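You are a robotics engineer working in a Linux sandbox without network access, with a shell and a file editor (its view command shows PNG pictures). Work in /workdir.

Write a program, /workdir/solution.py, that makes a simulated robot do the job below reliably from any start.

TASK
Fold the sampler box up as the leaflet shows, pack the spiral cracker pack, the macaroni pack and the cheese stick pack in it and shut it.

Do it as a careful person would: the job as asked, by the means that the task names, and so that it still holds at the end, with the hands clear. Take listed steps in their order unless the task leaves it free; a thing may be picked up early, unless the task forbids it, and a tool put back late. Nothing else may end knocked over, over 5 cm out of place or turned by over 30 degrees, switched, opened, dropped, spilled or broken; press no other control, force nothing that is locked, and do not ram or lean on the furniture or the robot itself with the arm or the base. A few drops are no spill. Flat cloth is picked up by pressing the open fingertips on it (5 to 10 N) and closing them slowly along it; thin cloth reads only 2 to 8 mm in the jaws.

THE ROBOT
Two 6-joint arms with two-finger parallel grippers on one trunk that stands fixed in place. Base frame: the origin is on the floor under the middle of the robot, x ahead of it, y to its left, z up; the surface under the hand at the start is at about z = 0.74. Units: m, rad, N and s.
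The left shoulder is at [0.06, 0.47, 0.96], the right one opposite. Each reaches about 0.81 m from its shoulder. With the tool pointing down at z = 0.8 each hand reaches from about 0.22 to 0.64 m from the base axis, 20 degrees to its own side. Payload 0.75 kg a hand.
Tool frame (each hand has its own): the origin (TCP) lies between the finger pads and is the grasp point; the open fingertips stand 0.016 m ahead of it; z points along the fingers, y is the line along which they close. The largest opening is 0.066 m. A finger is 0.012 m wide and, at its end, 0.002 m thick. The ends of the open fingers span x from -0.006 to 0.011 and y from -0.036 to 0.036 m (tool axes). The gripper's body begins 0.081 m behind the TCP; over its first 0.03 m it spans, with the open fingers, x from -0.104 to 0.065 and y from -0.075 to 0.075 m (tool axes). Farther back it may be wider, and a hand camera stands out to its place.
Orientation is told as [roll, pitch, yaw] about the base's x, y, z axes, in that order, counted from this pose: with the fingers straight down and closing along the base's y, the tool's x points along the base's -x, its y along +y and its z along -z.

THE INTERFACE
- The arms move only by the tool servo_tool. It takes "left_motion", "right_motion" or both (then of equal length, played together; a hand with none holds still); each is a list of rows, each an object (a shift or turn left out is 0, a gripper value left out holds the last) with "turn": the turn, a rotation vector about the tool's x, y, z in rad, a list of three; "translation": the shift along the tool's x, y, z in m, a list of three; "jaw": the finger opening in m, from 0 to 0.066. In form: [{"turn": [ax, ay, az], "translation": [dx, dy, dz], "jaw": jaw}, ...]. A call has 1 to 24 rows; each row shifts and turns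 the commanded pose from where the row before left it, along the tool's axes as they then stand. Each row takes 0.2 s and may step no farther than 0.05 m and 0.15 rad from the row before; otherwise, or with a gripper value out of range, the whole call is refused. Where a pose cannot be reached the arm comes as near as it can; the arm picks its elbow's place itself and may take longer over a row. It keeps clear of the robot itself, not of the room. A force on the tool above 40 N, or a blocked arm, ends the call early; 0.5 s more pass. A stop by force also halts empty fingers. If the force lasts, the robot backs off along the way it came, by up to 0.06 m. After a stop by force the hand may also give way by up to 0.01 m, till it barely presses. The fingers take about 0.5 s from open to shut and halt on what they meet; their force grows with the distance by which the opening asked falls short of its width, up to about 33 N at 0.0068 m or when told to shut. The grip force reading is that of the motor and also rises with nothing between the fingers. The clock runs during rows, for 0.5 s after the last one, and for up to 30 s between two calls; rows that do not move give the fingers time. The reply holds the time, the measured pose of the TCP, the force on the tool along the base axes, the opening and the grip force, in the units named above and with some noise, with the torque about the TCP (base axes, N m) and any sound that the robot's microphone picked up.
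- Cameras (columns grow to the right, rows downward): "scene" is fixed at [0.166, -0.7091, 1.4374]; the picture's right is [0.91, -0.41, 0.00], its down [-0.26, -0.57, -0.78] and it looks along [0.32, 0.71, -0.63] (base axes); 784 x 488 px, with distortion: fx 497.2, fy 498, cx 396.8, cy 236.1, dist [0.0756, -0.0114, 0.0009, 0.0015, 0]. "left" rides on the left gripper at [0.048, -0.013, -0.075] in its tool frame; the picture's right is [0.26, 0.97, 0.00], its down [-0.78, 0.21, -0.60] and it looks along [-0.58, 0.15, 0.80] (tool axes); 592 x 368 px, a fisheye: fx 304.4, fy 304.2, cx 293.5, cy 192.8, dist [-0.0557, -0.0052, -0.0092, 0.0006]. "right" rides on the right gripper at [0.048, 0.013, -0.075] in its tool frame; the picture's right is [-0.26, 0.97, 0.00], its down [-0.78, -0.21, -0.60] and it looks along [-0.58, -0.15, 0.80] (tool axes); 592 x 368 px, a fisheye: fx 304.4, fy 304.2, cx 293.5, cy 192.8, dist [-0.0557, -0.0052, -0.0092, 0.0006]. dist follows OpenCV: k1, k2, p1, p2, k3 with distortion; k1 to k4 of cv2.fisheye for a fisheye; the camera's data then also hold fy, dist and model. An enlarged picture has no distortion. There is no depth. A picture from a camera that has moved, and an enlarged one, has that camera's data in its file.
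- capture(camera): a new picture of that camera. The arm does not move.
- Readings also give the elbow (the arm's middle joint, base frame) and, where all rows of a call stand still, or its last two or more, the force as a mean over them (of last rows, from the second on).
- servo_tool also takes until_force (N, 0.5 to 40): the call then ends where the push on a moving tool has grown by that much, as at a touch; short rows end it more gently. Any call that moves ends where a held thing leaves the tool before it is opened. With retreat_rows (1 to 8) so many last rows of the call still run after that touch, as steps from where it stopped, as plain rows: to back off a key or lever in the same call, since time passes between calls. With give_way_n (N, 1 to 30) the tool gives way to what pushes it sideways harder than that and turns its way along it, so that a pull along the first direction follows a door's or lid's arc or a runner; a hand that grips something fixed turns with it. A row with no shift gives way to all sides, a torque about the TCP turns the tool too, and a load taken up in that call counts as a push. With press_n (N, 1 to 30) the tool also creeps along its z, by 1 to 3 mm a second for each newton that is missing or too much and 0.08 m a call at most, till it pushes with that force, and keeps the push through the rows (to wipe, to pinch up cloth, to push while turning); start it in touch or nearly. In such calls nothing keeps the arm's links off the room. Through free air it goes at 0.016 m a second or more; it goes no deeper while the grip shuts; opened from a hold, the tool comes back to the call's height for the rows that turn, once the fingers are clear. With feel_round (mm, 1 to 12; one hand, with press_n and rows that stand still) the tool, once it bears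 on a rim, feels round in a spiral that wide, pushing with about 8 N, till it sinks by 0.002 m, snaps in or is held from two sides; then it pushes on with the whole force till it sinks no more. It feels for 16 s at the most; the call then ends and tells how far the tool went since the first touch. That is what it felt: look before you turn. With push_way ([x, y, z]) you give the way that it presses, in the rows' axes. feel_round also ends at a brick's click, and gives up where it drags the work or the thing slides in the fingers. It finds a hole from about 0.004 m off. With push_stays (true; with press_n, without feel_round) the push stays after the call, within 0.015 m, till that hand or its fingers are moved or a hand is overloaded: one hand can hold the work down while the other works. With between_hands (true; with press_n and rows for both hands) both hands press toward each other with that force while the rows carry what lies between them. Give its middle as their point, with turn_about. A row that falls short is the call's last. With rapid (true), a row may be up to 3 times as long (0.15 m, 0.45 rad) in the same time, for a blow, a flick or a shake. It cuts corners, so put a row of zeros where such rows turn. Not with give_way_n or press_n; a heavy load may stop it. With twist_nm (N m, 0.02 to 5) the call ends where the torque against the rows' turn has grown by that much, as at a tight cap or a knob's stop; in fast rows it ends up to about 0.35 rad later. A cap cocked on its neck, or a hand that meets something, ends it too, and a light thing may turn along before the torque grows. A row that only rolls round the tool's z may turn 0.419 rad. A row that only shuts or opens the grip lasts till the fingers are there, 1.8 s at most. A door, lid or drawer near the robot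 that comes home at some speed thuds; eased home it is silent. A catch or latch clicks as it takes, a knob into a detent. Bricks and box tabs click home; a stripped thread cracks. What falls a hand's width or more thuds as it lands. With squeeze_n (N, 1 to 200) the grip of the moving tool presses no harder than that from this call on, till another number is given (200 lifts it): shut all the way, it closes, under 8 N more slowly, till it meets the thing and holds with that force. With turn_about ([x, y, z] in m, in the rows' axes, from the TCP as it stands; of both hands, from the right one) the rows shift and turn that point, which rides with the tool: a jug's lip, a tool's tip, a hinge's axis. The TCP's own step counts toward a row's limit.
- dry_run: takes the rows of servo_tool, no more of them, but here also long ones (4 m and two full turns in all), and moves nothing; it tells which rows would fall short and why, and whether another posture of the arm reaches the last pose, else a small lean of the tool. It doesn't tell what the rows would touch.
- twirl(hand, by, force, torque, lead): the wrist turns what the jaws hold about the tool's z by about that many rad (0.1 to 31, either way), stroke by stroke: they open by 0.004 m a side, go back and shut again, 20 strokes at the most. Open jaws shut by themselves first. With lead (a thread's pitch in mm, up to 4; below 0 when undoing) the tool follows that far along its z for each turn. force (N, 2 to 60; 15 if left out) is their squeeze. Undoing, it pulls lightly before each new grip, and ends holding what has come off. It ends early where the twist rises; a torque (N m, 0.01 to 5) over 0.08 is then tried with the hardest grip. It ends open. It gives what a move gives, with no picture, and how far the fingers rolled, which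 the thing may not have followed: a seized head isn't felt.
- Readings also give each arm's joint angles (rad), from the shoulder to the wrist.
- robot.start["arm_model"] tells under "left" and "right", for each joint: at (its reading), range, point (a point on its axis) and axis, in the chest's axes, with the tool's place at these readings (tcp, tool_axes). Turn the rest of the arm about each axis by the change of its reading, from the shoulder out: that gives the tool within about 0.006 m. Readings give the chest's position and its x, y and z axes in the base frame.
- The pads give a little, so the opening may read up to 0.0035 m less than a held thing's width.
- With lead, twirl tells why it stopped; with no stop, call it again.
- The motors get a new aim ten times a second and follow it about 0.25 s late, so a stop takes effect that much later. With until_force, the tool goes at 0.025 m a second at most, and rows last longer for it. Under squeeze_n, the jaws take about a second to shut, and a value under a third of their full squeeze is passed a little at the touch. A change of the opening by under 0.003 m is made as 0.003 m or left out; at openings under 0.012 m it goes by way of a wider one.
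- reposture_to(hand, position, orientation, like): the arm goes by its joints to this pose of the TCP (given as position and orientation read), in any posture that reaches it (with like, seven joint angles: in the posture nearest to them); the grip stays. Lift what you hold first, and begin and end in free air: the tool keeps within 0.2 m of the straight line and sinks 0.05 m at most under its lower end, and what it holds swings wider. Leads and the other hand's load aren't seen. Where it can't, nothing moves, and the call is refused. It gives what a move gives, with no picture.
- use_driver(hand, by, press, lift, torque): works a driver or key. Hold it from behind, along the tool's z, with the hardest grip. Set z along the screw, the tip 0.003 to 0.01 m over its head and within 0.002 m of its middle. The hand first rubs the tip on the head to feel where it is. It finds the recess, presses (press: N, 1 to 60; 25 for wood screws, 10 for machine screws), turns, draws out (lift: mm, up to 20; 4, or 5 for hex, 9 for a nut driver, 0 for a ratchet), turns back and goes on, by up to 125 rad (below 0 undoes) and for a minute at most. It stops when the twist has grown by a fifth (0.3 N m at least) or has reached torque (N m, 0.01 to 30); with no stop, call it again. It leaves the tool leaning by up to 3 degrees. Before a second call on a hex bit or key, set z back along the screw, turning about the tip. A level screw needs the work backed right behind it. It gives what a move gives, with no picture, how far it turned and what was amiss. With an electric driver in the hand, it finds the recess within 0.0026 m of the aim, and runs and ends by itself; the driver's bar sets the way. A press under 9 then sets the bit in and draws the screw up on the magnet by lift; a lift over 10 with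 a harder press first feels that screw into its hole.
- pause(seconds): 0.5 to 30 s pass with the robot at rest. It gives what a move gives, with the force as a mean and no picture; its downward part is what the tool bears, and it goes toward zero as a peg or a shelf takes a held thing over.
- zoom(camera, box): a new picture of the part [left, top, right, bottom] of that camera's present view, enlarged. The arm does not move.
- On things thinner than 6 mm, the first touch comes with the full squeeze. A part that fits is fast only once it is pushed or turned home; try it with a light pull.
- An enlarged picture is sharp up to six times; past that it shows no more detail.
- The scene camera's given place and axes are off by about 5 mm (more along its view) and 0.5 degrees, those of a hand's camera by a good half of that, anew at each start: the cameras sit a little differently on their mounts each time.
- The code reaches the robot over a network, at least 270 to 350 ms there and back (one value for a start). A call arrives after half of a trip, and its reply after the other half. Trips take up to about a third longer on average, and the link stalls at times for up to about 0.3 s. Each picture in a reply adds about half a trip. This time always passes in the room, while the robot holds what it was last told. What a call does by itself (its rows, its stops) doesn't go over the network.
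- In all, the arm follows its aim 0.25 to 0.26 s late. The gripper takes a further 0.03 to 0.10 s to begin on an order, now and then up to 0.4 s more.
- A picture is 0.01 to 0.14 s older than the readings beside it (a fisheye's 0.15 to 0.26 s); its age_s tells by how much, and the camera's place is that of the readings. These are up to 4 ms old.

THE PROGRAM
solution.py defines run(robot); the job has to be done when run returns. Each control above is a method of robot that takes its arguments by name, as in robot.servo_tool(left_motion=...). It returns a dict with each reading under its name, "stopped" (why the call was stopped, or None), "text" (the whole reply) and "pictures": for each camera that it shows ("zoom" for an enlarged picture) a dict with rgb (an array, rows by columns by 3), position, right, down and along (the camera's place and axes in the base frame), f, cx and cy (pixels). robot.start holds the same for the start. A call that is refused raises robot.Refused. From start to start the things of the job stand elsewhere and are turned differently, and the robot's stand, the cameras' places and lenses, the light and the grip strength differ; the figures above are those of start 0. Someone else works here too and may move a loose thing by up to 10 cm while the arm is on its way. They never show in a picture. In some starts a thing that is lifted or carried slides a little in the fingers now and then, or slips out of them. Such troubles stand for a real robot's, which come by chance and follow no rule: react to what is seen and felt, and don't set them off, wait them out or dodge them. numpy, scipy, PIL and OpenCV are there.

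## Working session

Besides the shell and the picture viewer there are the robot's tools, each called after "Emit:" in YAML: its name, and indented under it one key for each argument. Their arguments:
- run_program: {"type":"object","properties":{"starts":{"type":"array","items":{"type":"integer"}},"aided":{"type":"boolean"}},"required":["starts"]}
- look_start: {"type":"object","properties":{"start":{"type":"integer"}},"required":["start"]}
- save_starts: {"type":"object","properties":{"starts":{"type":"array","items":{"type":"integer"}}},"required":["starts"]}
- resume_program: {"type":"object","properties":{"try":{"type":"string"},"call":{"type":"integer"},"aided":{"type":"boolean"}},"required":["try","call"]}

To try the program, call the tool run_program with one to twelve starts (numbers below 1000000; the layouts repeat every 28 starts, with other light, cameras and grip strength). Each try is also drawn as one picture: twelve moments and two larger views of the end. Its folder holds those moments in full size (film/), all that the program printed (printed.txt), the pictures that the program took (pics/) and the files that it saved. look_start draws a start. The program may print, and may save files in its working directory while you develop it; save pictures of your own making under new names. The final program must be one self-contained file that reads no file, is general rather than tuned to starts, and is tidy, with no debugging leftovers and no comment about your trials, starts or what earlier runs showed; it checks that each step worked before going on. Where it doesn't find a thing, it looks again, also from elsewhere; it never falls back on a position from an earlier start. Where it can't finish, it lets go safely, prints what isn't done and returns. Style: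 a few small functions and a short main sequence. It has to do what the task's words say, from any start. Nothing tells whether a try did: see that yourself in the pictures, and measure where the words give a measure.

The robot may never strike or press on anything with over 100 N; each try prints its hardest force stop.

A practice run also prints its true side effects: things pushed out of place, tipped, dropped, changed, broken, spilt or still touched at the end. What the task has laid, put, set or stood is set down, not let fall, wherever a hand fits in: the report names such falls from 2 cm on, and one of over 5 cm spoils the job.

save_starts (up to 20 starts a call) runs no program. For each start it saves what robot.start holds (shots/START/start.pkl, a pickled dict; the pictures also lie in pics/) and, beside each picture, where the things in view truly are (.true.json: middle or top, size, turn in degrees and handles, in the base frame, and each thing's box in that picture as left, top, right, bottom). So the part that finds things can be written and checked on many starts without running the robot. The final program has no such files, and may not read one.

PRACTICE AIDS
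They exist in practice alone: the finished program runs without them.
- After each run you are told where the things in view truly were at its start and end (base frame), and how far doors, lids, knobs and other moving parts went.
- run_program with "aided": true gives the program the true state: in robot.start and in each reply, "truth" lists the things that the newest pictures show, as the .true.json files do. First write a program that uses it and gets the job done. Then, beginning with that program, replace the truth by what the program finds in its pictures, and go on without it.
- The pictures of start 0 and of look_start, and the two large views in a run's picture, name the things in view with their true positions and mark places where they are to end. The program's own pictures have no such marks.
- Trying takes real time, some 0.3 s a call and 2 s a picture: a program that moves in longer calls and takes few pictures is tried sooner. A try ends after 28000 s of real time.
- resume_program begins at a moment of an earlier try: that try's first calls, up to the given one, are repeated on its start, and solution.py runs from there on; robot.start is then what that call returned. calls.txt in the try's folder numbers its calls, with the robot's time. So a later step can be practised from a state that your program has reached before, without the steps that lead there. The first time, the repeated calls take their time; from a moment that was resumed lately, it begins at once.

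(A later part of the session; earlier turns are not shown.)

```bash
cd /workdir && cat src/4_moves.py
```

```text
# ---------------------------------------------------------------------------------------------- looking

def viewpoint(arm, eye, target, roll):
    """The hand pose that has its camera at eye, with target in sight just beyond the fingertips."""
    gaze = axes(unit(vec(-0.44, 0.11 * arm.side, 0.9)), vec(0.26 * arm.side, 0.97, 0))
    R = axes(unit(target - eye), spin(roll) @ V) @ gaze.T
    return rigid(eye + R @ vec(-0.048, 0.013 * arm.side, 0.075 + TIP), R)


def look(arm, eye, target):
    """A view of target from eye or, where the arm does not get there, from nearer its own side."""
    lift(arm)
    things = arm.rig.things()
    for share in (0, 0.15, 0.3, 0.5):
        spot = eye + share * (vec(0.33, 0.4 * arm.side, 1.05) - eye)
        poses = [viewpoint(arm, spot, target, roll) for roll in range(-180, 180, 30)]
        postures = [(arm.at_ease(T, 0.025, things=things), T) for T in poses]
        options = [(np.abs(q - arm.aim).max(), T) for q, T in postures if q is not None]
        if options:
            arm.travel(min(options, key=lambda option: option[0])[1], 66 if arm.load is None else None)
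            break
    return View(arm.rig, arm)


def inspect(arm, eye=(0, 0, 250), target=(0, -30, 0)):
    """Look at the box, also from elsewhere, till its place is known."""
    rig, views, guess = arm.rig, [], arm.rig.place
    for aside in ((0, 0, 0), (-90, 40 * arm.side, 20), (60, 90 * arm.side, 0), (-40, -60 * arm.side, 60)):
        view = look(arm, *apply(lying(guess), np.array([vec(*eye) + aside, target]) / 1000))
        guess = rough_place([view], rig.place, rig.angles, 0.13, np.arange(-30, 31, 5))
        guess = rough_place([view], guess, rig.angles, 0.04, np.arange(-6, 7, 2))
        doubt = fit_box(rig, views + [view], (rig.place, guess), 0.01)
        if doubt is None:
            views = []
        elif doubt < 0.0016:
            return
        else:
            views, guess = views + [view], rig.place
    rig.expect({name: rig.angles[name] for name in CREASES if rig.doubts[name] and name != 'wall top'})
    raise Trouble('the box cannot be made out')


def locate(arm):
    """Follow the box's small shifts from where the hand is, or else from above."""
    rig, believed, here = arm.rig, arm.rig.place, arm.tip(arm.aim)
    jaw = np.clip(arm.width, 0, 66) if arm.load is None else None
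    if fit_box(rig, [View(rig, arm)], [rig.place], 0.0025) is None:
        inspect(arm)
        arm.travel(moved(here, max(0, 70 - 1000 * (here[2, 3] - TABLE))), jaw)
    require(np.abs((rig.place - believed) * (1, 1, 0.2)).max() < 0.012, 'the box has moved')


def check(arm, name, rest, eye, target, slack=22):
    """See that a crease has come to rest at about that angle."""
    inspect(arm, eye, target)
    require(abs(arm.rig.angles[name] - rest) < slack, f'the {name} stands at {arm.rig.angles[name]:.0f} degrees')
    arm.rig.expect({name: rest}, 1)


def calibration_poses(arm):
    """Eight views of the blank from postures that differ as much as they can."""
    rig, random, found = arm.rig, np.random.default_rng(0), []
    for _ in range(1500):
        target = apply(rig.box, random.uniform((-0.03, -0.05, 0), (0.03, 0.08, 0)) - 0.12 * V * (arm.side < 0))
        eye = target + random.uniform((-0.2, -0.05, 0.17), (0.08, 0.25, 0.27)) * (1, arm.side, 1)
        T = viewpoint(arm, eye, target, random.uniform(-100, 100))
        q = arm.at_ease(T, 0.035) if T[2, 2] < -0.45 and T[2, 3] > TABLE + 0.075 else None
        if q is not None and abs(q[3]) < 1.3 and len(found) < 100:
            found.append((q * (2, 2, 1.5, 1.5, 1.5, 0.6), T))
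        if len(found) == 100:
            break
    require(len(found) >= 8, 'the blank lies out of reach')
    chosen = [max(found, key=lambda option: option[1][2, 3])]
    while len(chosen) < 8:
        chosen.append(max(found, key=lambda option: min(norm(option[0] - q) for q, _ in chosen)))
    return [T for _, T in chosen]


def survey(rig):
    """Find the blank and the table, and calibrate both arms and their cameras on the blank's outline."""
    rig.left.errors, rig.right.errors = np.zeros((2, 18))
    views = [View(rig), View(rig, rig.left), View(rig, rig.right)]
    rig.play({arm: arm.plan([parked(arm)]) for arm in rig.arms})
    views.append(View(rig))
    rig.place = rough_place(views, vec(0.42, 0.05, 0), rig.angles, 0.32, np.arange(-60, 61, 3))
    measure_table(rig, views)
    rig.leaflet = rig.edge + 0.335, -1, 1
    fits = {}

    def add(view, *reaches):
        fit = fit_camera(rig, view, reaches)
        if fit:
            fits[view] = fit
            adjust(rig, fits)

    for view in views[::3]:
        add(view, 10, 6, 4, 3)
    for arm in rig.arms:
        for T in calibration_poses(arm):
            with suppress(Trouble):  # a view from as near as the arm gets serves as well
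                arm.travel(T, 66)
            add(View(rig, arm), 40, 25, 15, 8, 4, 3)
        park(arm)
    fits = {view: fit for view in fits for fit in [fit_camera(rig, view, (4, 3, 2), (0.003, 0.015))] if fit}
    misfits = adjust(rig, fits)
    good = {arm: [view for view in fits if view.arm is arm and misfits[view] < 40] for arm in rig.arms}
    require(min(map(len, good.values())) >= 6, 'the views of the blank do not agree')
    last = [View(rig, arm) for arm in rig.arms]
    for view in last:
        rig.colours[view.arm.name] = np.median([other.colour for other in good[view.arm]], 0)
        view.paint(rig.colours[view.arm.name])
    measure_table(rig, [view for view in fits if view.arm] + last)


def find_pack(rig, name):
    """Look where a pack was last seen, then all over the table."""
    spots = [vec(rig.edge + x, y * side, TABLE) for y in (0.35, 0.12, 0.55) for x in (0.24, 0.1) for side in (1, -1)]
    if name in rig.packs:
        last = rig.packs[name][:3, 3]
        spots = [last] + sorted(spots, key=lambda spot: norm(spot - last))
    for spot in spots:
        arm = rig.left if spot[1] > 0 else rig.right
        park(arm.other)
        view = look(arm, spot + vec(-0.05, 0, 0.28), spot)
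        found = {pack: fit_pack(rig, view, pack) for pack in LABELS}
        for pack, T in found.items():
            if T is not None and (pack == name or norm(gap(T, rig.packs.get(pack, T))[:3]) < 0.13):
                rig.packs[pack] = T
        if found[name] is not None:
            return
    raise Trouble(f'the {name} cannot be found')


# ---------------------------------------------------------------------------------------------- handling

def parked(arm):
    return rigid(vec(0.3, 0.42 * arm.side, 1.0), DOWN)


def lift(arm):
    """Stop pushing and rise above the walls."""
    here, arm.holds = arm.tip(), None
    if here[2, 3] < TABLE + 0.08:
        arm.go([here, moved(here, 95 - 1000 * (here[2, 3] - TABLE))])


def park(arm):
    if norm(gap(arm.tip(), parked(arm))[:3]) > 0.05:
        lift(arm)
        arm.travel(parked(arm))


def bear(arm, T, force):
    """Press down at T with about that force; return the push that it takes."""
    push = force - 9
    arm.go([T, (T, None, push)])
    for _ in range(3):
        require(gap(T, arm.tip())[2] < 0.011, 'the fingers find nothing to press on')
        if force - arm.force[2] < 2.5:
            break
        push += min(force - arm.force[2], 8)
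        arm.go([(T, None, push)])
    return push


def press(arm, T, force):
    arm.go([moved(T, 7)])
    arm.settle(2)
    bear(arm, T, force)


def hold(arm, v, slant, jaw=44, z=3.5, force=24):
    """Pin the box to the table with the open fingertips, at v on its centre line."""
    if arm.holds != v:
        spot = lambda: arm.rig.pose((0, v, z), lean(0, slant * arm.side), -U * arm.side)
        lift(arm)
        park(arm.other)
        arm.travel(moved(spot(), 70), jaw)
        locate(arm)
        press(arm, spot(), force)
        arm.holds = v


def close_on(arm, way, squeeze, name, widths=(1, 5)):
    """Shut the jaws along a way, wait till they have stopped, and see that they hold something that wide."""
    arm.go(way, squeeze_n=squeeze)
    for _ in range(3):
        if arm.grip < 2 or arm.width > widths[1]:
            arm.rig.pause(0.6)
    require(widths[0] < arm.width < widths[1], f'the fingers missed the {name}')


def drag_spot(arm, ends):
    """A hand pose in the box's frame, on a panel that still lies flat, that is in reach at both ends of a drag."""
    rig = arm.rig
    if rig.packed:
        rows = [-110] if arm.side > 0 else [-250]
    else:
        flat = rig.angles['front wall'] + rig.angles['inner wall'] < 10
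        rows = (-200, -160, -250) if arm.side < 0 else (160, 110, 40) if flat else [-10]
    for roll, v, u in grid((0, 40, -40), rows, (0, 50, -50)).reshape(-1, 3):
        grip = rigid(vec(u, v, 3.5) / 1000, spin(roll) @ axes(lean(0, 15 * arm.side), -U * arm.side))
        if all((T @ grip)[0, 3] > rig.edge + 0.02 and arm.at_ease(moved(T @ grip, z), 0.02, 0) is not None
               for T in ends for z in (0, 70)):
            return grip
    raise Trouble('the box lies out of reach')


def drag(rig, goal):
    """Slide the box to the place goal under a fingertip of each hand."""
    for arm in rig.arms:
        park(arm)
    grips = {arm: drag_spot(arm, (rig.box, lying(goal))) for arm in rig.arms}
    for arm in rig.arms:
        arm.travel(moved(rig.box @ grips[arm], 70), 66)
    locate(rig.right)
    spots = {arm: (rig.box @ grip, lying(goal) @ grip) for arm, grip in grips.items()}
    rig.play({arm: arm.plan([(moved(start, z), 0) for z in (70, 60, 40, 20, 7, 0)] + [(start, 0, 10)])
              for arm, (start, _) in spots.items()}, squeeze_n=200)
    plans = {}
    for arm, (start, end) in spots.items():
        push = np.clip(21 - 0.65 * arm.force[2], 5, 12) * (0.55 * unit(gap(end, start)[:3] + 1e-6) - Z)
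        plans[arm] = arm.plan([(start, None, push * Z)] + [(end, None, push)] * 3, 10)
    rig.place = (rig.place + goal) / 2
    with suppress(Trouble):  # where a finger jams, the box has come only part of the way
        rig.play(plans)
        rig.place = goal
    rig.play({arm: arm.plan([arm.tip(), moved(arm.tip(), 90)]) for arm in rig.arms})
    park(rig.right)
    inspect(rig.left)


def bring_box(rig, nearest=0.372, farthest=0.41, inset=0.04, toward=0, slack=1):
    """See that the box lies square before the robot, its middle between these x and inset from the table's edge.

    Where the edge keeps it far out, it also goes toward the left or right hand, whichever has to reach across.
    """
    nearest = max(nearest, rig.edge + inset)
    farthest = max(farthest, nearest + 0.02)
    middle = (nearest + farthest) / 2
    goal = vec(middle, WORK_Y + toward * max(0, middle - 0.4), 0)
    for _ in range(8):
        if (np.abs(rig.place - goal) < slack * vec(farthest - middle, 0.012, radians(3))).all():
            return
        clear_way(rig, goal)
        drag(rig, goal)
    raise Trouble('the box does not slide into place')


def make_room(rig, end, toward):
    """Bring the box to where a hand fits beside its far or near edge, with table under the fingers."""
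    if end == 'far':
        farthest = min(0.393, rig.leaflet[0] - 0.175)
        bring_box(rig, min(0.372, farthest - 0.02), farthest, toward=1.5)
    else:
        bring_box(rig, 0.397, 0.43, inset=0.088, toward=toward)


class Crease:
    """The moves by which one hand raises a flat panel.  Points are (outward from the hinge, up)."""

    def __init__(self, arm, name, hinge, outward, length, y, slant=0):
        self.arm, self.rig, self.name, self.length = arm, arm.rig, name, length
        self.hinge, self.outward, self.upright = vec(*hinge, 0), outward, axes(lean(0, slant * arm.side), y)

    def outer(self, point, tilt=0, jaw=66):
        """The hand pose with the outer fingertip at point, tilted toward the hinge."""
        R = rotation(np.cross(self.outward, Z) * radians(tilt))
        middle = self.hinge + self.outward * point[0] + Z * point[1] - R @ self.outward * jaw / 2
        return self.rig.box @ rigid(middle / 1000, R @ self.upright)

    def inner(self, point, tilt, jaw):
        return self.outer(vec(*point) + jaw * polar(tilt), tilt, jaw)

    def edge(self, angle, inset=0):
        """A point on the panel's underside, inset from its free edge."""
        return vec(0, 1.5) + polar(angle) * (self.length - inset) + polar(angle - 90) * 1.5

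    def force(self, angle, newtons):
        along, up = polar(angle) * newtons
        return self.rig.box[:3, :3] @ (self.outward * along + Z * up)

    def felt_angle(self):
        T = inv(self.rig.box) @ self.arm.tip()
        finger = 1000 * T[:3, 3] + T[:3, 1] * np.sign(T[:3, 1] @ self.outward) * self.arm.width / 2 - self.hinge
        return np.degrees(np.arctan2(finger[2] - 1.5, finger @ self.outward)) + 1.5

    def pinch(self, top, tilt, inset):
        """Pin the card behind the crease, close the other finger on the panel's edge and roll the edge up."""
        arm, span = self.arm, self.length + inset - 1
        wide = min(66, span + 9)
        at = lambda tilt, jaw, z=0: self.inner((-inset, 3.5 + z), tilt, jaw)
        arm.go([(at(tilt, wide, 20), wide), at(tilt, wide, 7)])
        arm.settle()
        push = bear(arm, at(tilt, wide), 28)
        arm.go([(at(tilt, span + slack), 0, push) for slack in (5, 2, 0, 0, 0)], squeeze_n=12)
        arm.go([(at(t, span - t / 10), 0, push) for t in (0, 3, 6, 10, 15, *range(20, top - 2, 6), top)])
        here, wide = arm.tip(), min(66, arm.width + 9)
        aside = here[:3, 1] * np.sign(here[:3, 1] @ self.rig.box[:3, :3] @ self.outward) * (wide - arm.width) / 2
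        arm.go([(here, 0, arm.push / 2), (moved(here, 0, aside), wide, 2),
                *[(moved(here, z, aside), wide) for z in (2, 4, 12)], (moved(here, 20, aside), 66)])

    def seen_angle(self, rise):
        """Measure the panel's angle, which should have grown by about that much."""
        angle = self.rig.angles[self.name] + rise
        self.rig.expect({self.name: angle}, 20 if angle > 2 else 0)
        locate(self.arm)
        return self.rig.angles[self.name]

    def break_in(self, tops, inset):
        """Pinch the panel up, a little and then more, till a finger fits under its edge.  Returns its angle."""
        angle = self.seen_angle(0)
        for tilt in (-2.3, -2.3, -1.5, -3, -2, -1, -2.3):
            if angle < 14.5:
                self.pinch(tops[1] if angle > 6 else tops[0], tilt, inset)
                angle = self.seen_angle(9)
        require(angle >= 14.5, f'the {self.name} slips out of the pinch')
        return angle

    def stand_up(self, tops=(24, 30), inset=8):
        """Lead the panel's edge along its arc with the outer finger till it stands upright."""
        arm = self.arm
        arm.travel(self.inner((-7, 70), 0, 66), 66)
        angle = self.break_in(tops, inset)
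        start = min(angle, 50)
        under = self.edge(start)[1] - 4 if start < 28 else 14
        arc = [*np.arange(start + 4, 55, 5), 60, 70, 80, 90]
        if angle < 62:
            arm.go([self.outer((self.length + 7, 40), 10), self.outer((self.length + 6, 9))])
            arm.settle()
            approach = self.length + 2, 4.5
        else:
            approach = self.edge(start) + (0, 30)
        self.rig.expect({self.name: 50})
        leading = lambda t: self.outer(self.edge(t) - (0, np.interp(t, (55, 80), (under, 16))))
        arm.go([self.outer(approach)] +
               [(leading(t), 66, self.force(180, 4 if t < 65 else 2)) for t in (start, start, *arc)])

    def pushing(self, angle, newtons=0):
        return self.outer(self.edge(angle, 13), -4), 66, self.force(angle + 90, newtons)

    def ease_back(self, top):
        self.arm.go([self.pushing(t) for t in np.linspace(top, 95, 4)] +
                    [self.outer(self.edge(80)), self.outer(self.edge(80) + (0, 30))])

    def take_as_handle(self, pose, squeeze):
        """Close the jaws on the upright panel, with the outer finger staying at pose(jaw)."""
        close_on(self.arm, [(pose(jaw), jaw) for jaw in (55, 44, 33, 22, 11, 3, 0, 0, 0)], squeeze, self.name)
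```

```bash
cd /workdir && cat src/5_steps.py
```

```text
# ---------------------------------------------------------------------------------------------- the packs

def choose_grip(arm, source, goals, sideways):
    """The most upright grip on a pack that is in easy reach where it lies and at a goal, and that goal."""
    leans = grid(sideways, (0, 10, -10, 20, -20, 30, -30)).reshape(-1, 2)
    for u, v in sorted(leans, key=lambda angles: 3 * abs(angles[0]) + abs(angles[1])):
        for y in (U, -U):
            grip = rigid(Z * (12 + 0.3 * abs(u)) / 1000, axes(lean(u, v), y))
            fits = lambda T: all(arm.at_ease(moved(T @ grip, z), 0.02) is not None for z in (0, 70))
            if fits(source):
                for goal in (goal @ rigid(np.zeros(3), spin(turn)) for goal in goals for turn in (0, 180)):
                    if fits(goal):
                        return grip, goal
    return None


def still_there(arm, name, slack):
    """Look at a pack anew and tell whether it lies about where it was last seen."""
    rig, last = arm.rig, arm.rig.packs[name]
    seen = fit_pack(rig, View(rig, arm), name)
    if seen is None:
        find_pack(rig, name)
        return False
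    rig.packs[name] = seen @ rigid(np.zeros(3), spin(180 * (seen[:3, 0] @ last[:3, 0] < 0)))
    return norm(gap(rig.packs[name], last) * np.repeat((1, 0.1), 3)) < slack


def pick_up(rig, name, goals, sideways):
    """Grip a pack.  Returns the arm and its poses at the pack and at one of the goals, or None if out of reach."""
    for _ in range(6):
        arm = rig.left if rig.packs[name][1, 3] > 0 else rig.right
        lift(arm)
        park(arm.other)
        choice = choose_grip(arm, rig.packs[name], goals, sideways)
        if choice is None:
            return None
        grip, goal = choice
        at_pack = lambda: rig.packs[name] @ grip
        arm.travel(moved(at_pack(), 70), 50 if norm(gap(at_pack(), rig.box)[:2]) < 0.085 else 66)
        if still_there(arm, name, 0.025):
            arm.go([moved(at_pack(), 28)])
            arm.settle()
            if still_there(arm, name, 0.009):
                arm.go([at_pack()])
                close_on(arm, [(at_pack(), 0)] * 6, 15, name, (25, 42))
                return arm, at_pack(), goal @ grip
    raise Trouble(f'the {name} keeps moving')


def set_down(arm, T):
    """Lower the held pack to T and open the fingers a little."""
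    arm.go([moved(T, 15), T, T])
    arm.go([(T, arm.width + 5)] * 3)
    arm.load = None


def carry(arm, name, source, goal, into_box=False):
    """Take the held pack from source to goal and set it down; if that fails, put it back.  Returns where it went."""
    rig, box, pack = arm.rig, arm.rig.box, arm.rig.packs.pop(name)
    arm.load = apply(inv(source) @ pack, PACK_POINTS)
    try:
        arm.go([moved(source, 75)])
        require(arm.width > 25, f'the {name} slipped out of the fingers')
        arm.travel(moved(goal, 80))
        if into_box:
            locate(arm)
            goal = rig.box @ inv(box) @ goal
        arm.go([moved(goal, 55)])
        arm.settle()
        require(arm.width > 25, f'the {name} slipped out of the fingers')
        set_down(arm, moved(goal, 1))
        pack = goal @ inv(source) @ pack
    except Trouble:
        if arm.width > 25:
            lift(arm)
            arm.travel(moved(source, 75))
            set_down(arm, moved(source, 1))
        raise
    finally:
        rig.packs[name], arm.load = pack, None
    return goal


def work_area(rig, goal):
    """Points of the table that the box sweeps on its way to goal, and that the hands need around it there."""
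    places = [*np.linspace(rig.place, goal, 8), *(goal + grid((-0.03, 0.03), (-0.02, 0.02), [0]).reshape(-1, 3))]
    return np.vstack([box_points(place, rig.angles) for place in places])[:, :2]


def set_aside(rig, name, area):
    """Move a pack to the nearest free spot that is in easy reach."""
    here = rig.packs[name]
    side = np.sign(here[1, 3])
    spots = grid(rig.edge + np.arange(0.075, 0.37, 0.015), side * np.arange(0.2, 0.62, 0.015), [TABLE]).reshape(-1, 3)
    others = [apply(T, PACK_POINTS)[:, :2] for pack, T in rig.packs.items() if pack != name]
    free = ((cdist(spots[:, :2], area).min(1) > 0.09) & (cdist(spots[:, :2], np.vstack(others)).min(1) > 0.09) &
            (rig.ends[0] + 0.075 < spots[:, 1]) & (spots[:, 1] < rig.ends[1] - 0.075) & (rig.room(spots) > 0.11) &
            (norm(spots[:, :2] - (0.06, 0.47 * side), axis=1) < 0.53) & (spots[:, 0] > 0.3))
    spots = sorted(spots[free], key=lambda spot: norm(spot - here[:3, 3]))[:12:2]
    held = pick_up(rig, name, [rigid(spot, here[:3, :3]) for spot in spots], (0, 8, -8, 16, -16, 24, -24))
    require(held, f'there is no way to move the {name}')
    arm, source, goal = held
    carry(arm, name, source, goal)
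    arm.go([(moved(goal, 3), 60), moved(goal, 85)])
    find_pack(rig, name)


def clear_way(rig, goal):
    """Move the packs that lie in the box's way to goal."""
    area = work_area(rig, goal)
    for _ in range(7):
        gaps = {name: cdist(apply(T, PACK_POINTS)[:, :2], area).min() for name, T in rig.packs.items()}
        in_the_way = [name for name in sorted(gaps, key=gaps.get) if gaps[name] < 0.022 and name not in rig.packed]
        if not in_the_way:
            return
        set_aside(rig, in_the_way[0], area)
    raise Trouble('the packs stay in the way')


def push_outward(arm, T, out):
    """Tip the open hand inward and slide the pack that it stands over toward the side wall."""
    box = arm.rig.box
    upright = axes(lean(0, 18 * arm.side), U * np.sign(T[:3, 1] @ box[:3, 0]))

    def pose(u, z, tilt, jaw):
        R = rotation(np.cross(upright[:, 2], out) * radians(tilt))
        return box @ rigid((out * u + vec(0, PACK_V, z) + R @ out * jaw / 2) / 1000, R @ upright), jaw

    arm.go([pose(14, 20, 12, 44), pose(14, 21, 25, 46), pose(30, 21, 25, 46), pose(30, 21, 25, 46),
            pose(24, 30, 25, 46), pose(20, 85, 15, 46)], 12)


def is_packed(rig, name):
    u, v, z = apply(inv(rig.box) @ rig.packs[name], PACK_POINTS).T * 1000
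    return np.abs(u).max() < 84 and -80 < v.min() and v.max() < 66


def put_in(rig, name, slot):
    """Put a pack in the box: at its far side (slot 1), its near side (-1) or between them (0)."""
    bring_box(rig, inset=0.05, slack=2 if rig.packed else 1.3)
    find_pack(rig, name)
    if not is_packed(rig, name):
        goals = [rig.box @ rigid(vec(36 * slot, PACK_V, 3 if slot else 7) / 1000)]
        held = pick_up(rig, name, goals, [0])
        if held is None:
            set_aside(rig, name, work_area(rig, rig.place))
            held = pick_up(rig, name, goals, [0])
        require(held, f'the {name} is out of reach')
        arm, source, goal = held
        T = carry(arm, name, source, goal, into_box=True)
        if slot:
            push_outward(arm, T, slot * U)
        else:
            arm.go([moved(T, 25), moved(T, 80)], 12)
        inspect(arm)
        find_pack(rig, name)
    require(is_packed(rig, name), f'the {name} does not lie in the box')
    rig.packed.add(name)


# ---------------------------------------------------------------------------------------------- the box

def find_packs(rig):
    for name in LABELS:
        if name not in rig.packs:
            find_pack(rig, name)


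def fold_side(rig, end):
    name, out = f'{end} side', OUTWARD[end]
    make_room(rig, end, 0)
    hold(rig.right, -50, 20, 38)
    crease = Crease(rig.left, name, (86.5 * out, 45), out * U, 51.5, -U, 8.5)
    crease.stand_up()
    ears = {f'{end} front ear': -42, f'{end} back ear': -42}
    rig.expect({name: 94, **ears})
    rig.left.go([crease.pushing(t, 4) for t in np.linspace(105, 156, 6)])
    for force in (13, 16, 19, 22):
        rig.left.go([crease.pushing(156, force)] * 5)
        if crease.felt_angle() > 154:
            break
    rig.pause(6)
    crease.ease_back(156)
    check(rig.left, name, 94, (-10 * out, 50, 230), (50 * out, 10, 0))
    rig.expect(ears, 1)


def fold_ear(rig, end, wall):
    """Take an ear in the jaws and turn it about its crease."""
    name, out, way = f'{end} {wall} ear', OUTWARD[end], 1 if wall == 'front' else -1
    arm = rig.left if wall == 'front' else rig.right
    bring_box(rig, *((0.372, 0.393) if end == 'far' else (0.378, 0.41)), toward=0.5 * way)
    hold(arm.other, -150 * way, 15)

    def at(angle, z=0):
        point = panel_point(name, {f'{end} side': 91, name: angle}, 118 * out, 120 * way, 1.5)
        return rig.pose(point + z * Z, lean(-6 * (end == 'far'), 7 * way), spin(angle * out * way) @ U * out * way)

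    start = np.clip(rig.angles[name], -12, 90)
    arm.travel(at(start, 50), 62 if start < 45 else 30)
    locate(arm)
    arm.go([at(start)])
    rig.expect({name: 93})
    rig.expect({f'{end} side': 92.5}, 1)
    close_on(arm, [(at(start), 0)] * 4, 20, name)
    arm.go([at(angle) for angle in np.linspace(start, 159, int(160 - start) // 6 + 1)])
    rig.pause(6)
    require(arm.width > 1, f'the {name} slipped out of the fingers')
    arm.go([at(angle) for angle in np.linspace(159, 96, 11)] + [(at(96), 20)] * 3 + [at(96, 45)])
    check(arm, name, 93, (-80 * out, 20 * way, 190), (50 * out, 60 * way, 20))


def inner_point(front, bend, inset, z):
    """A point of the inner wall, with the front wall at one angle and the two creases above it bent by another."""
    top = max(bend / 7, bend - 120)
    return panel_point('inner wall', {'front wall': front, 'wall top': top, 'inner wall': bend - top},
                       0, 188.4 - inset, z)


def raise_front(rig):
    """Stand the inner wall up and raise the front wall by it."""
    arm = rig.left
    bring_box(rig, inset=0.065, toward=0.4)
    hold(rig.right, -112, 25)
    crease = Crease(arm, 'inner wall', (0, 132.5), V, 55.9, V)
    crease.stand_up((32, 37), 4.5)
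    crease.take_as_handle(lambda jaw: rig.pose(inner_point(0, 90, 16, 0), -Z, V, jaw), 20)
    at = lambda front, bend: rig.pose(inner_point(front, bend, 16, 1.5), lean(0, 90 - front - bend), V)
    rig.expect({'front wall': 50, 'inner wall': 30})
    arm.go([at(front, 90 - 0.75 * front) for front in np.linspace(0, 92, 13)])
    rig.pause(6)
    arm.go([at(front, 48.6 - 0.3 * front) for front in np.linspace(92, 54, 5)] + [(at(54, 32), 20)] * 3 +
           [moved(at(54, 32), 35)])
    check(arm, 'front wall', 52, (-150, 130, 170), (0, 80, 20))


def press_tabs_home(rig):
    """Press on the crest of the double wall while the hand that grips it works it down, till its tabs are home."""
    left, right = rig.arms
    rig.expect({'front wall': 90.5, 'wall top': 60, 'inner wall': 119}, 1.5)
    on_crest, clicks = lambda: rig.pose((-55, 74, 57), lean(-22, -25), spin(315) @ V), rig.clicks
    lift(right)
    right.travel(moved(on_crest(), 70), 0)
    locate(right)
    crest, grip = on_crest(), left.tip()
    press(right, crest, 16)
    left.go([(grip, 0)] * 5, squeeze_n=5)
    bear(right, crest, 31)
    for _ in range(6):
        clicked = rig.clicks > clicks
        for squeeze, pull in ((3, 0), (10, 12), (200, 17)):
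            left.go([(grip, 0, pull)] * 6, squeeze_n=squeeze)
        left.go([(left.tip(), 15)] * 2 + [(grip, 15)] * 2)
        if clicked:
            break
    right.go([right.tip(), crest @ rigid(-0.09 * Z)])
    require(rig.clicks > clicks, 'the tabs do not click home')


def roll_inner_wall(rig):
    """Roll the inner wall over the ears, squeeze the double wall and lock it with its tabs."""
    arm = rig.left
    bring_box(rig, inset=0.065, toward=0.4, slack=1.3)
    hold(rig.right, -112, 25)

    def inside(front, bend, slant, outside=None, inset=18, off=0):
        point = inner_point(front, bend, inset, -1.5 - off) + 45 * U
        jaw = (outside - point[1]) / np.cos(radians(slant)) if outside else 56
        return rig.pose(point, lean(0, slant), V, -jaw), jaw

    def outside(front, off=0):
        return rig.pose(panel_point('front wall', {'front wall': front}, 45, 124, -off), lean(0, 45), V, 66), 66

    if rig.angles['wall top'] + rig.angles['inner wall'] < 65:
        way = [inside(52, 32, 25, off=14), inside(52, 32, 25), inside(70, 48, 25), inside(85, 70, 25),
               inside(90, 90, 25, 98), inside(90, 105, 25, 90)]
    else:
        way = [outside(45, 20), outside(55), outside(75), outside(91)]
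    arm.travel(moved(way[0][0], 50), way[0][1])
    locate(arm)
    try:
        arm.go(way + [inside(90, 120, 22, 85)], 12)
        wall = rig.pose((45, 83.5, 20), lean(10, 0), V, 10)
        arm.go([inside(90, 135, 18, 84, 16), inside(90, 150, 12, 84, 14), inside(90, 165, 5, 84, 14), (wall, 12)] +
               [(wall, 0)] * 3, 5, squeeze_n=200)
        for _ in range(4):
            arm.go([(arm.tip(), 0, 3)] * 6)
            if arm.width < 10.5:
                break
        require(7 < arm.width < 14, 'the fingers do not hold the double wall')
        press_tabs_home(rig)
    except Trouble:
        rig.expect({'front wall': 50, 'inner wall': 70})
        rig.expect({'wall top': 38}, 5)
        arm.go([(arm.tip(), jaw) for jaw in (20, 35, 50, 66, 66)] + [moved(arm.tip(), 70, 15 * V)])
        raise
    park(rig.right)
    arm.go([(arm.tip(), jaw) for jaw in (20, 40, 40)] + [moved(arm.tip(), 70)], squeeze_n=200)
    rig.expect({'wall top': 90, 'inner wall': 90}, 1.5)
    rig.expect({'front wall': 89.5})


def lock_front(rig):
    """Lock the double front wall.  It stays upright only when its tabs are home."""
    if rig.angles['front wall'] < 80:
        roll_inner_wall(rig)
    check(rig.left, 'front wall', 90, (0, 20, 230), (0, 30, 0), 12)
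    rig.expect(dict.fromkeys(('front wall', 'wall top', 'inner wall', 'far front ear', 'near front ear'), 90), 0)
    rig.expect(dict.fromkeys(('far side', 'near side'), 91.5), 0)


def fold_back_and_flap(rig):
    """Raise the back wall by the flap, then lay the lid back, which folds the flap in."""
    arm = rig.right
    bring_box(rig, toward=-0.5)
    hold(rig.left, -10, 20, 66)
    crease = Crease(arm, 'flap', (0, -285.6), -V, 42.9, V)
    crease.stand_up()
    point = lambda back, flap, z: panel_point('flap', {'back wall': back, 'flap': flap}, 0, -312.5, z)
    crease.take_as_handle(lambda jaw: rig.pose(point(0, 90, 0), -Z, V, -jaw), 15)

    def at(back, flap):
        along, up = polar(back) * back / 30
        return rig.pose(point(back, flap, 1.5) + (0, -along, up), lean(0, back + flap - 90), V)

    rig.expect({'back wall': 4, 'flap': 56})
    arm.go([at(back, 90 - back) for back in np.linspace(0, 90, 18)])
    require(arm.width > 1, 'the flap slipped out of the fingers')
    arm.go([at(back, 100 - back / 0.9) for back in np.linspace(90, 0, 18)])
    rig.pause(6)
    arm.go([at(0, flap) for flap in (90, 80, 70)] + [(at(0, 70), 30)] * 3 + [moved(at(0, 70), 60, -15 * V)])
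    check(arm, 'flap', 56, (-60, -290, 220), (0, -220, 0))


def fold_wing(rig, end):
    name, out = f'{end} wing', OUTWARD[end]
    make_room(rig, end, 0.8)
    hold(rig.left, -126, 25)
    crease = Crease(rig.right, name, (82 * out, -232), out * U, 43.3, U, 5.7)
    crease.stand_up((24, 27))
    rig.expect({name: 96})
    rig.expect({'back wall': 1}, 3)
    rig.right.go([crease.pushing(t, np.interp(t, (105, 175), (3, 9))) for t in (*np.linspace(105, 175, 7), 175)])
    rig.pause(1.1)
    crease.ease_back(170)
    check(rig.right, name, 96, (-10 * out, -240, 230), (40 * out, -190, 0))


def steady_box(rig):
    """Press on the front wall, so that the box does not tip while its lid comes up."""
    hold(rig.left, 77, 35, z=55, force=16)


def raise_lid(rig):
    """Swing the lid up by its near wing, so that it stays high enough for a finger to get behind it."""
    arm = rig.right
    bring_box(rig, slack=2.5)
    steady_box(rig)

    def at(back, z=0):
        wing = folded('near wing', {'back wall': back, 'near wing': np.interp(back, (0, 30), (95, 101))})
        normal, fingers = wing[:3, 2], lean(0, 0.56 * back - 25)
        return rig.pose(apply(wing, vec(-112, -205, 1.5)) + z * Z, unit(fingers - normal * (fingers @ normal)), normal)

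    start = np.clip(rig.angles['back wall'] - 2, 2, 20)
    arm.travel(at(start, 50), 36)
    locate(arm)
    arm.go([at(start)])
    rig.expect({'back wall': 20})
    close_on(arm, [(at(start), 0)] * 4, 8, 'near wing')
    arm.go([at(back) for back in np.linspace(start, 72, 13)])
    arm.settle(2)
    rig.pause(5)
    arm.go([at(back) for back in np.linspace(72, 36, 6)] + [(at(36), 24)] * 3 + [moved(at(36), 50, 30 * V)])
    arm.go([moved(arm.tip(), 40)])
    inspect(arm, (-130, -220, 300), (0, -130, 40))
    require(rig.angles['back wall'] > 8, 'the lid falls flat again')


def behind_lid(rig, back, lid, off=0):
    """The pose of the shut fingers on the outside of the lid, near its free edge."""
    reach, slant = (np.interp(back + lid, (6, 30), ends) for ends in ((267, 252), (45, 55)))
    point = panel_point('lid', {'back wall': back, 'lid': lid}, 0, -reach, -3 - off)
    return rig.pose(point, lean(0, 0.17 * lid - slant), U)


def at_flap(rig, v, z, slant):
    return rig.pose((0, v, z), lean(0, slant), -U)


def lower_lid(rig):
    """Push the lid over from behind till its wings are in the box and its flap hangs before the other hand."""
    left, right = rig.arms
    steady_box(rig)
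    back, lid = max(6, rig.angles['back wall'] - 14), np.clip(rig.angles['lid'] - 5, 0, 45)
    start = behind_lid(rig, back, lid)
    clear = moved(start, 15, -60 * V)
    right.travel(moved(clear, 90), 0)
    rig.expect({'back wall': 89, 'lid': 92, 'flap': 88})
    right.go([clear, moved(start, 0, -35 * V), start])
    right.go([behind_lid(rig, angle, lid) for angle in np.linspace(back, 90, 12)] +
             [behind_lid(rig, 90, angle) for angle in np.linspace(lid, 50, 8)])
    left.holds = None
    left.go([left.tip(), at_flap(rig, 80, 62, 35), (at_flap(rig, 108, 64, 18), 66)])
    right.go([behind_lid(rig, 90, angle) for angle in np.linspace(50, 72, 5)])
    require(gap(right.tip(), behind_lid(rig, 90, 72))[2] < 0.025, 'the wings do not go into the box')


def tuck_flap(rig):
    """Sweep the flap in behind the front wall, and work the jaws so that its edge slides down off the fingers."""
    left, right = rig.arms
    left.settle()
    right.settle()
    stages = [(108, 64, 18, 72, 66), (83, 65, 18, 66, 66), (66, 65, 18, 66, 66), (66, 64, 18, 70, 10),
              (66, 62, 20, 74, 66), (68, 61, 24, 78, 10), (74, 60, 32, 82, 66)]  # v, z, slant, lid angle, jaw
    for start, end in zip(stages, stages[1:]):
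        way = np.linspace(start, end, 5)[1:]
        rig.play({left: left.plan([(at_flap(rig, *row[:3]), row[4], -2.5 * rig.box[:3, 1]) for row in way]),
                  right: right.plan([behind_lid(rig, 90, row[3]) for row in way])}, squeeze_n=200)
        pushed_out, held_up = (gap(arm.tip(), arm.tip(arm.aim))[axis] for arm, axis in ((left, 1), (right, 2)))
        require(pushed_out < 0.009 and held_up < 0.013, 'the flap does not go in')
    left.go([at_flap(rig, 85, 62, 32), at_flap(rig, 115, 100, 32)])


def shut_lid(rig):
    arm, slope = rig.right, lambda: 180 - rig.angles['back wall'] - rig.angles['lid']
    if slope() > 12:
        lower_lid(rig)
        tuck_flap(rig)
    else:
        arm.travel(behind_lid(rig, 90, 70), 0)
    down = behind_lid(rig, 90, 90, -0.5)
    arm.go([behind_lid(rig, 90, 85), down, down])
    require(gap(arm.tip(), down)[2] < 0.012, 'the lid does not go down')
    arm.settle()
    rig.pause(6)
    park(arm)
    rig.expect({'back wall': 89, 'lid': 92})
    inspect(rig.left, (-130, 30, 190), (0, 10, 30))
    require(slope() < 4, f'the lid stands open by {slope():.0f} degrees')


def withdraw(rig):
    """Let go of whatever the hands hold and take them clear."""
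    for arm in sorted(rig.arms, key=lambda arm: arm.holds is not None):
        here = arm.tip()
        if here[2, 3] < 0.96:
            arm.go([here] + [(here, min(66, arm.width + 20) if arm.holds is None else None)] * 4)
            arm.go([here @ rigid(-0.04 * Z)])
        park(arm)


def persist(rig, step, *arguments):
    """Try a step till it has worked, letting go and looking afresh after each failure."""
    for attempt in range(6):
        try:
            if attempt:
                withdraw(rig)
            if attempt and step is not survey:
                inspect(rig.left)
            return step(rig, *arguments)
        except Trouble:
            if attempt == 5:
                raise


STEPS = [
    ('find the blank', survey),
    ('find the packs', find_packs),
    *[(f'fold the {end} side up', fold_side, end) for end in OUTWARD],
    *[(f'fold the {end} {wall} ear in', fold_ear, end, wall) for wall in ('front', 'back') for end in OUTWARD],
    ('raise the front wall', raise_front),
    ('roll the inner wall over', lock_front),
    ('fold the back wall and the flap', fold_back_and_flap),
    *[(f'fold the {end} wing in', fold_wing, end) for end in OUTWARD],
    *[(f'put the {name} in', put_in, name, slot) for name, slot in zip(LABELS, (1, -1, 0))],
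    ('raise the lid', raise_lid),
    ('shut the lid', shut_lid),
]


def run(robot):
    rig, to_do = Rig(robot), list(STEPS)
    try:
        while to_do:
            persist(rig, *to_do[0][1:])
            del to_do[0]
        print('The box is folded, packed and shut.')
    except (Trouble, robot.Refused) as trouble:
        print(f'Stopped: {trouble}. Not done:', '; '.join(what for what, *_ in to_do))
    with suppress(Trouble, robot.Refused):
        withdraw(rig)
```

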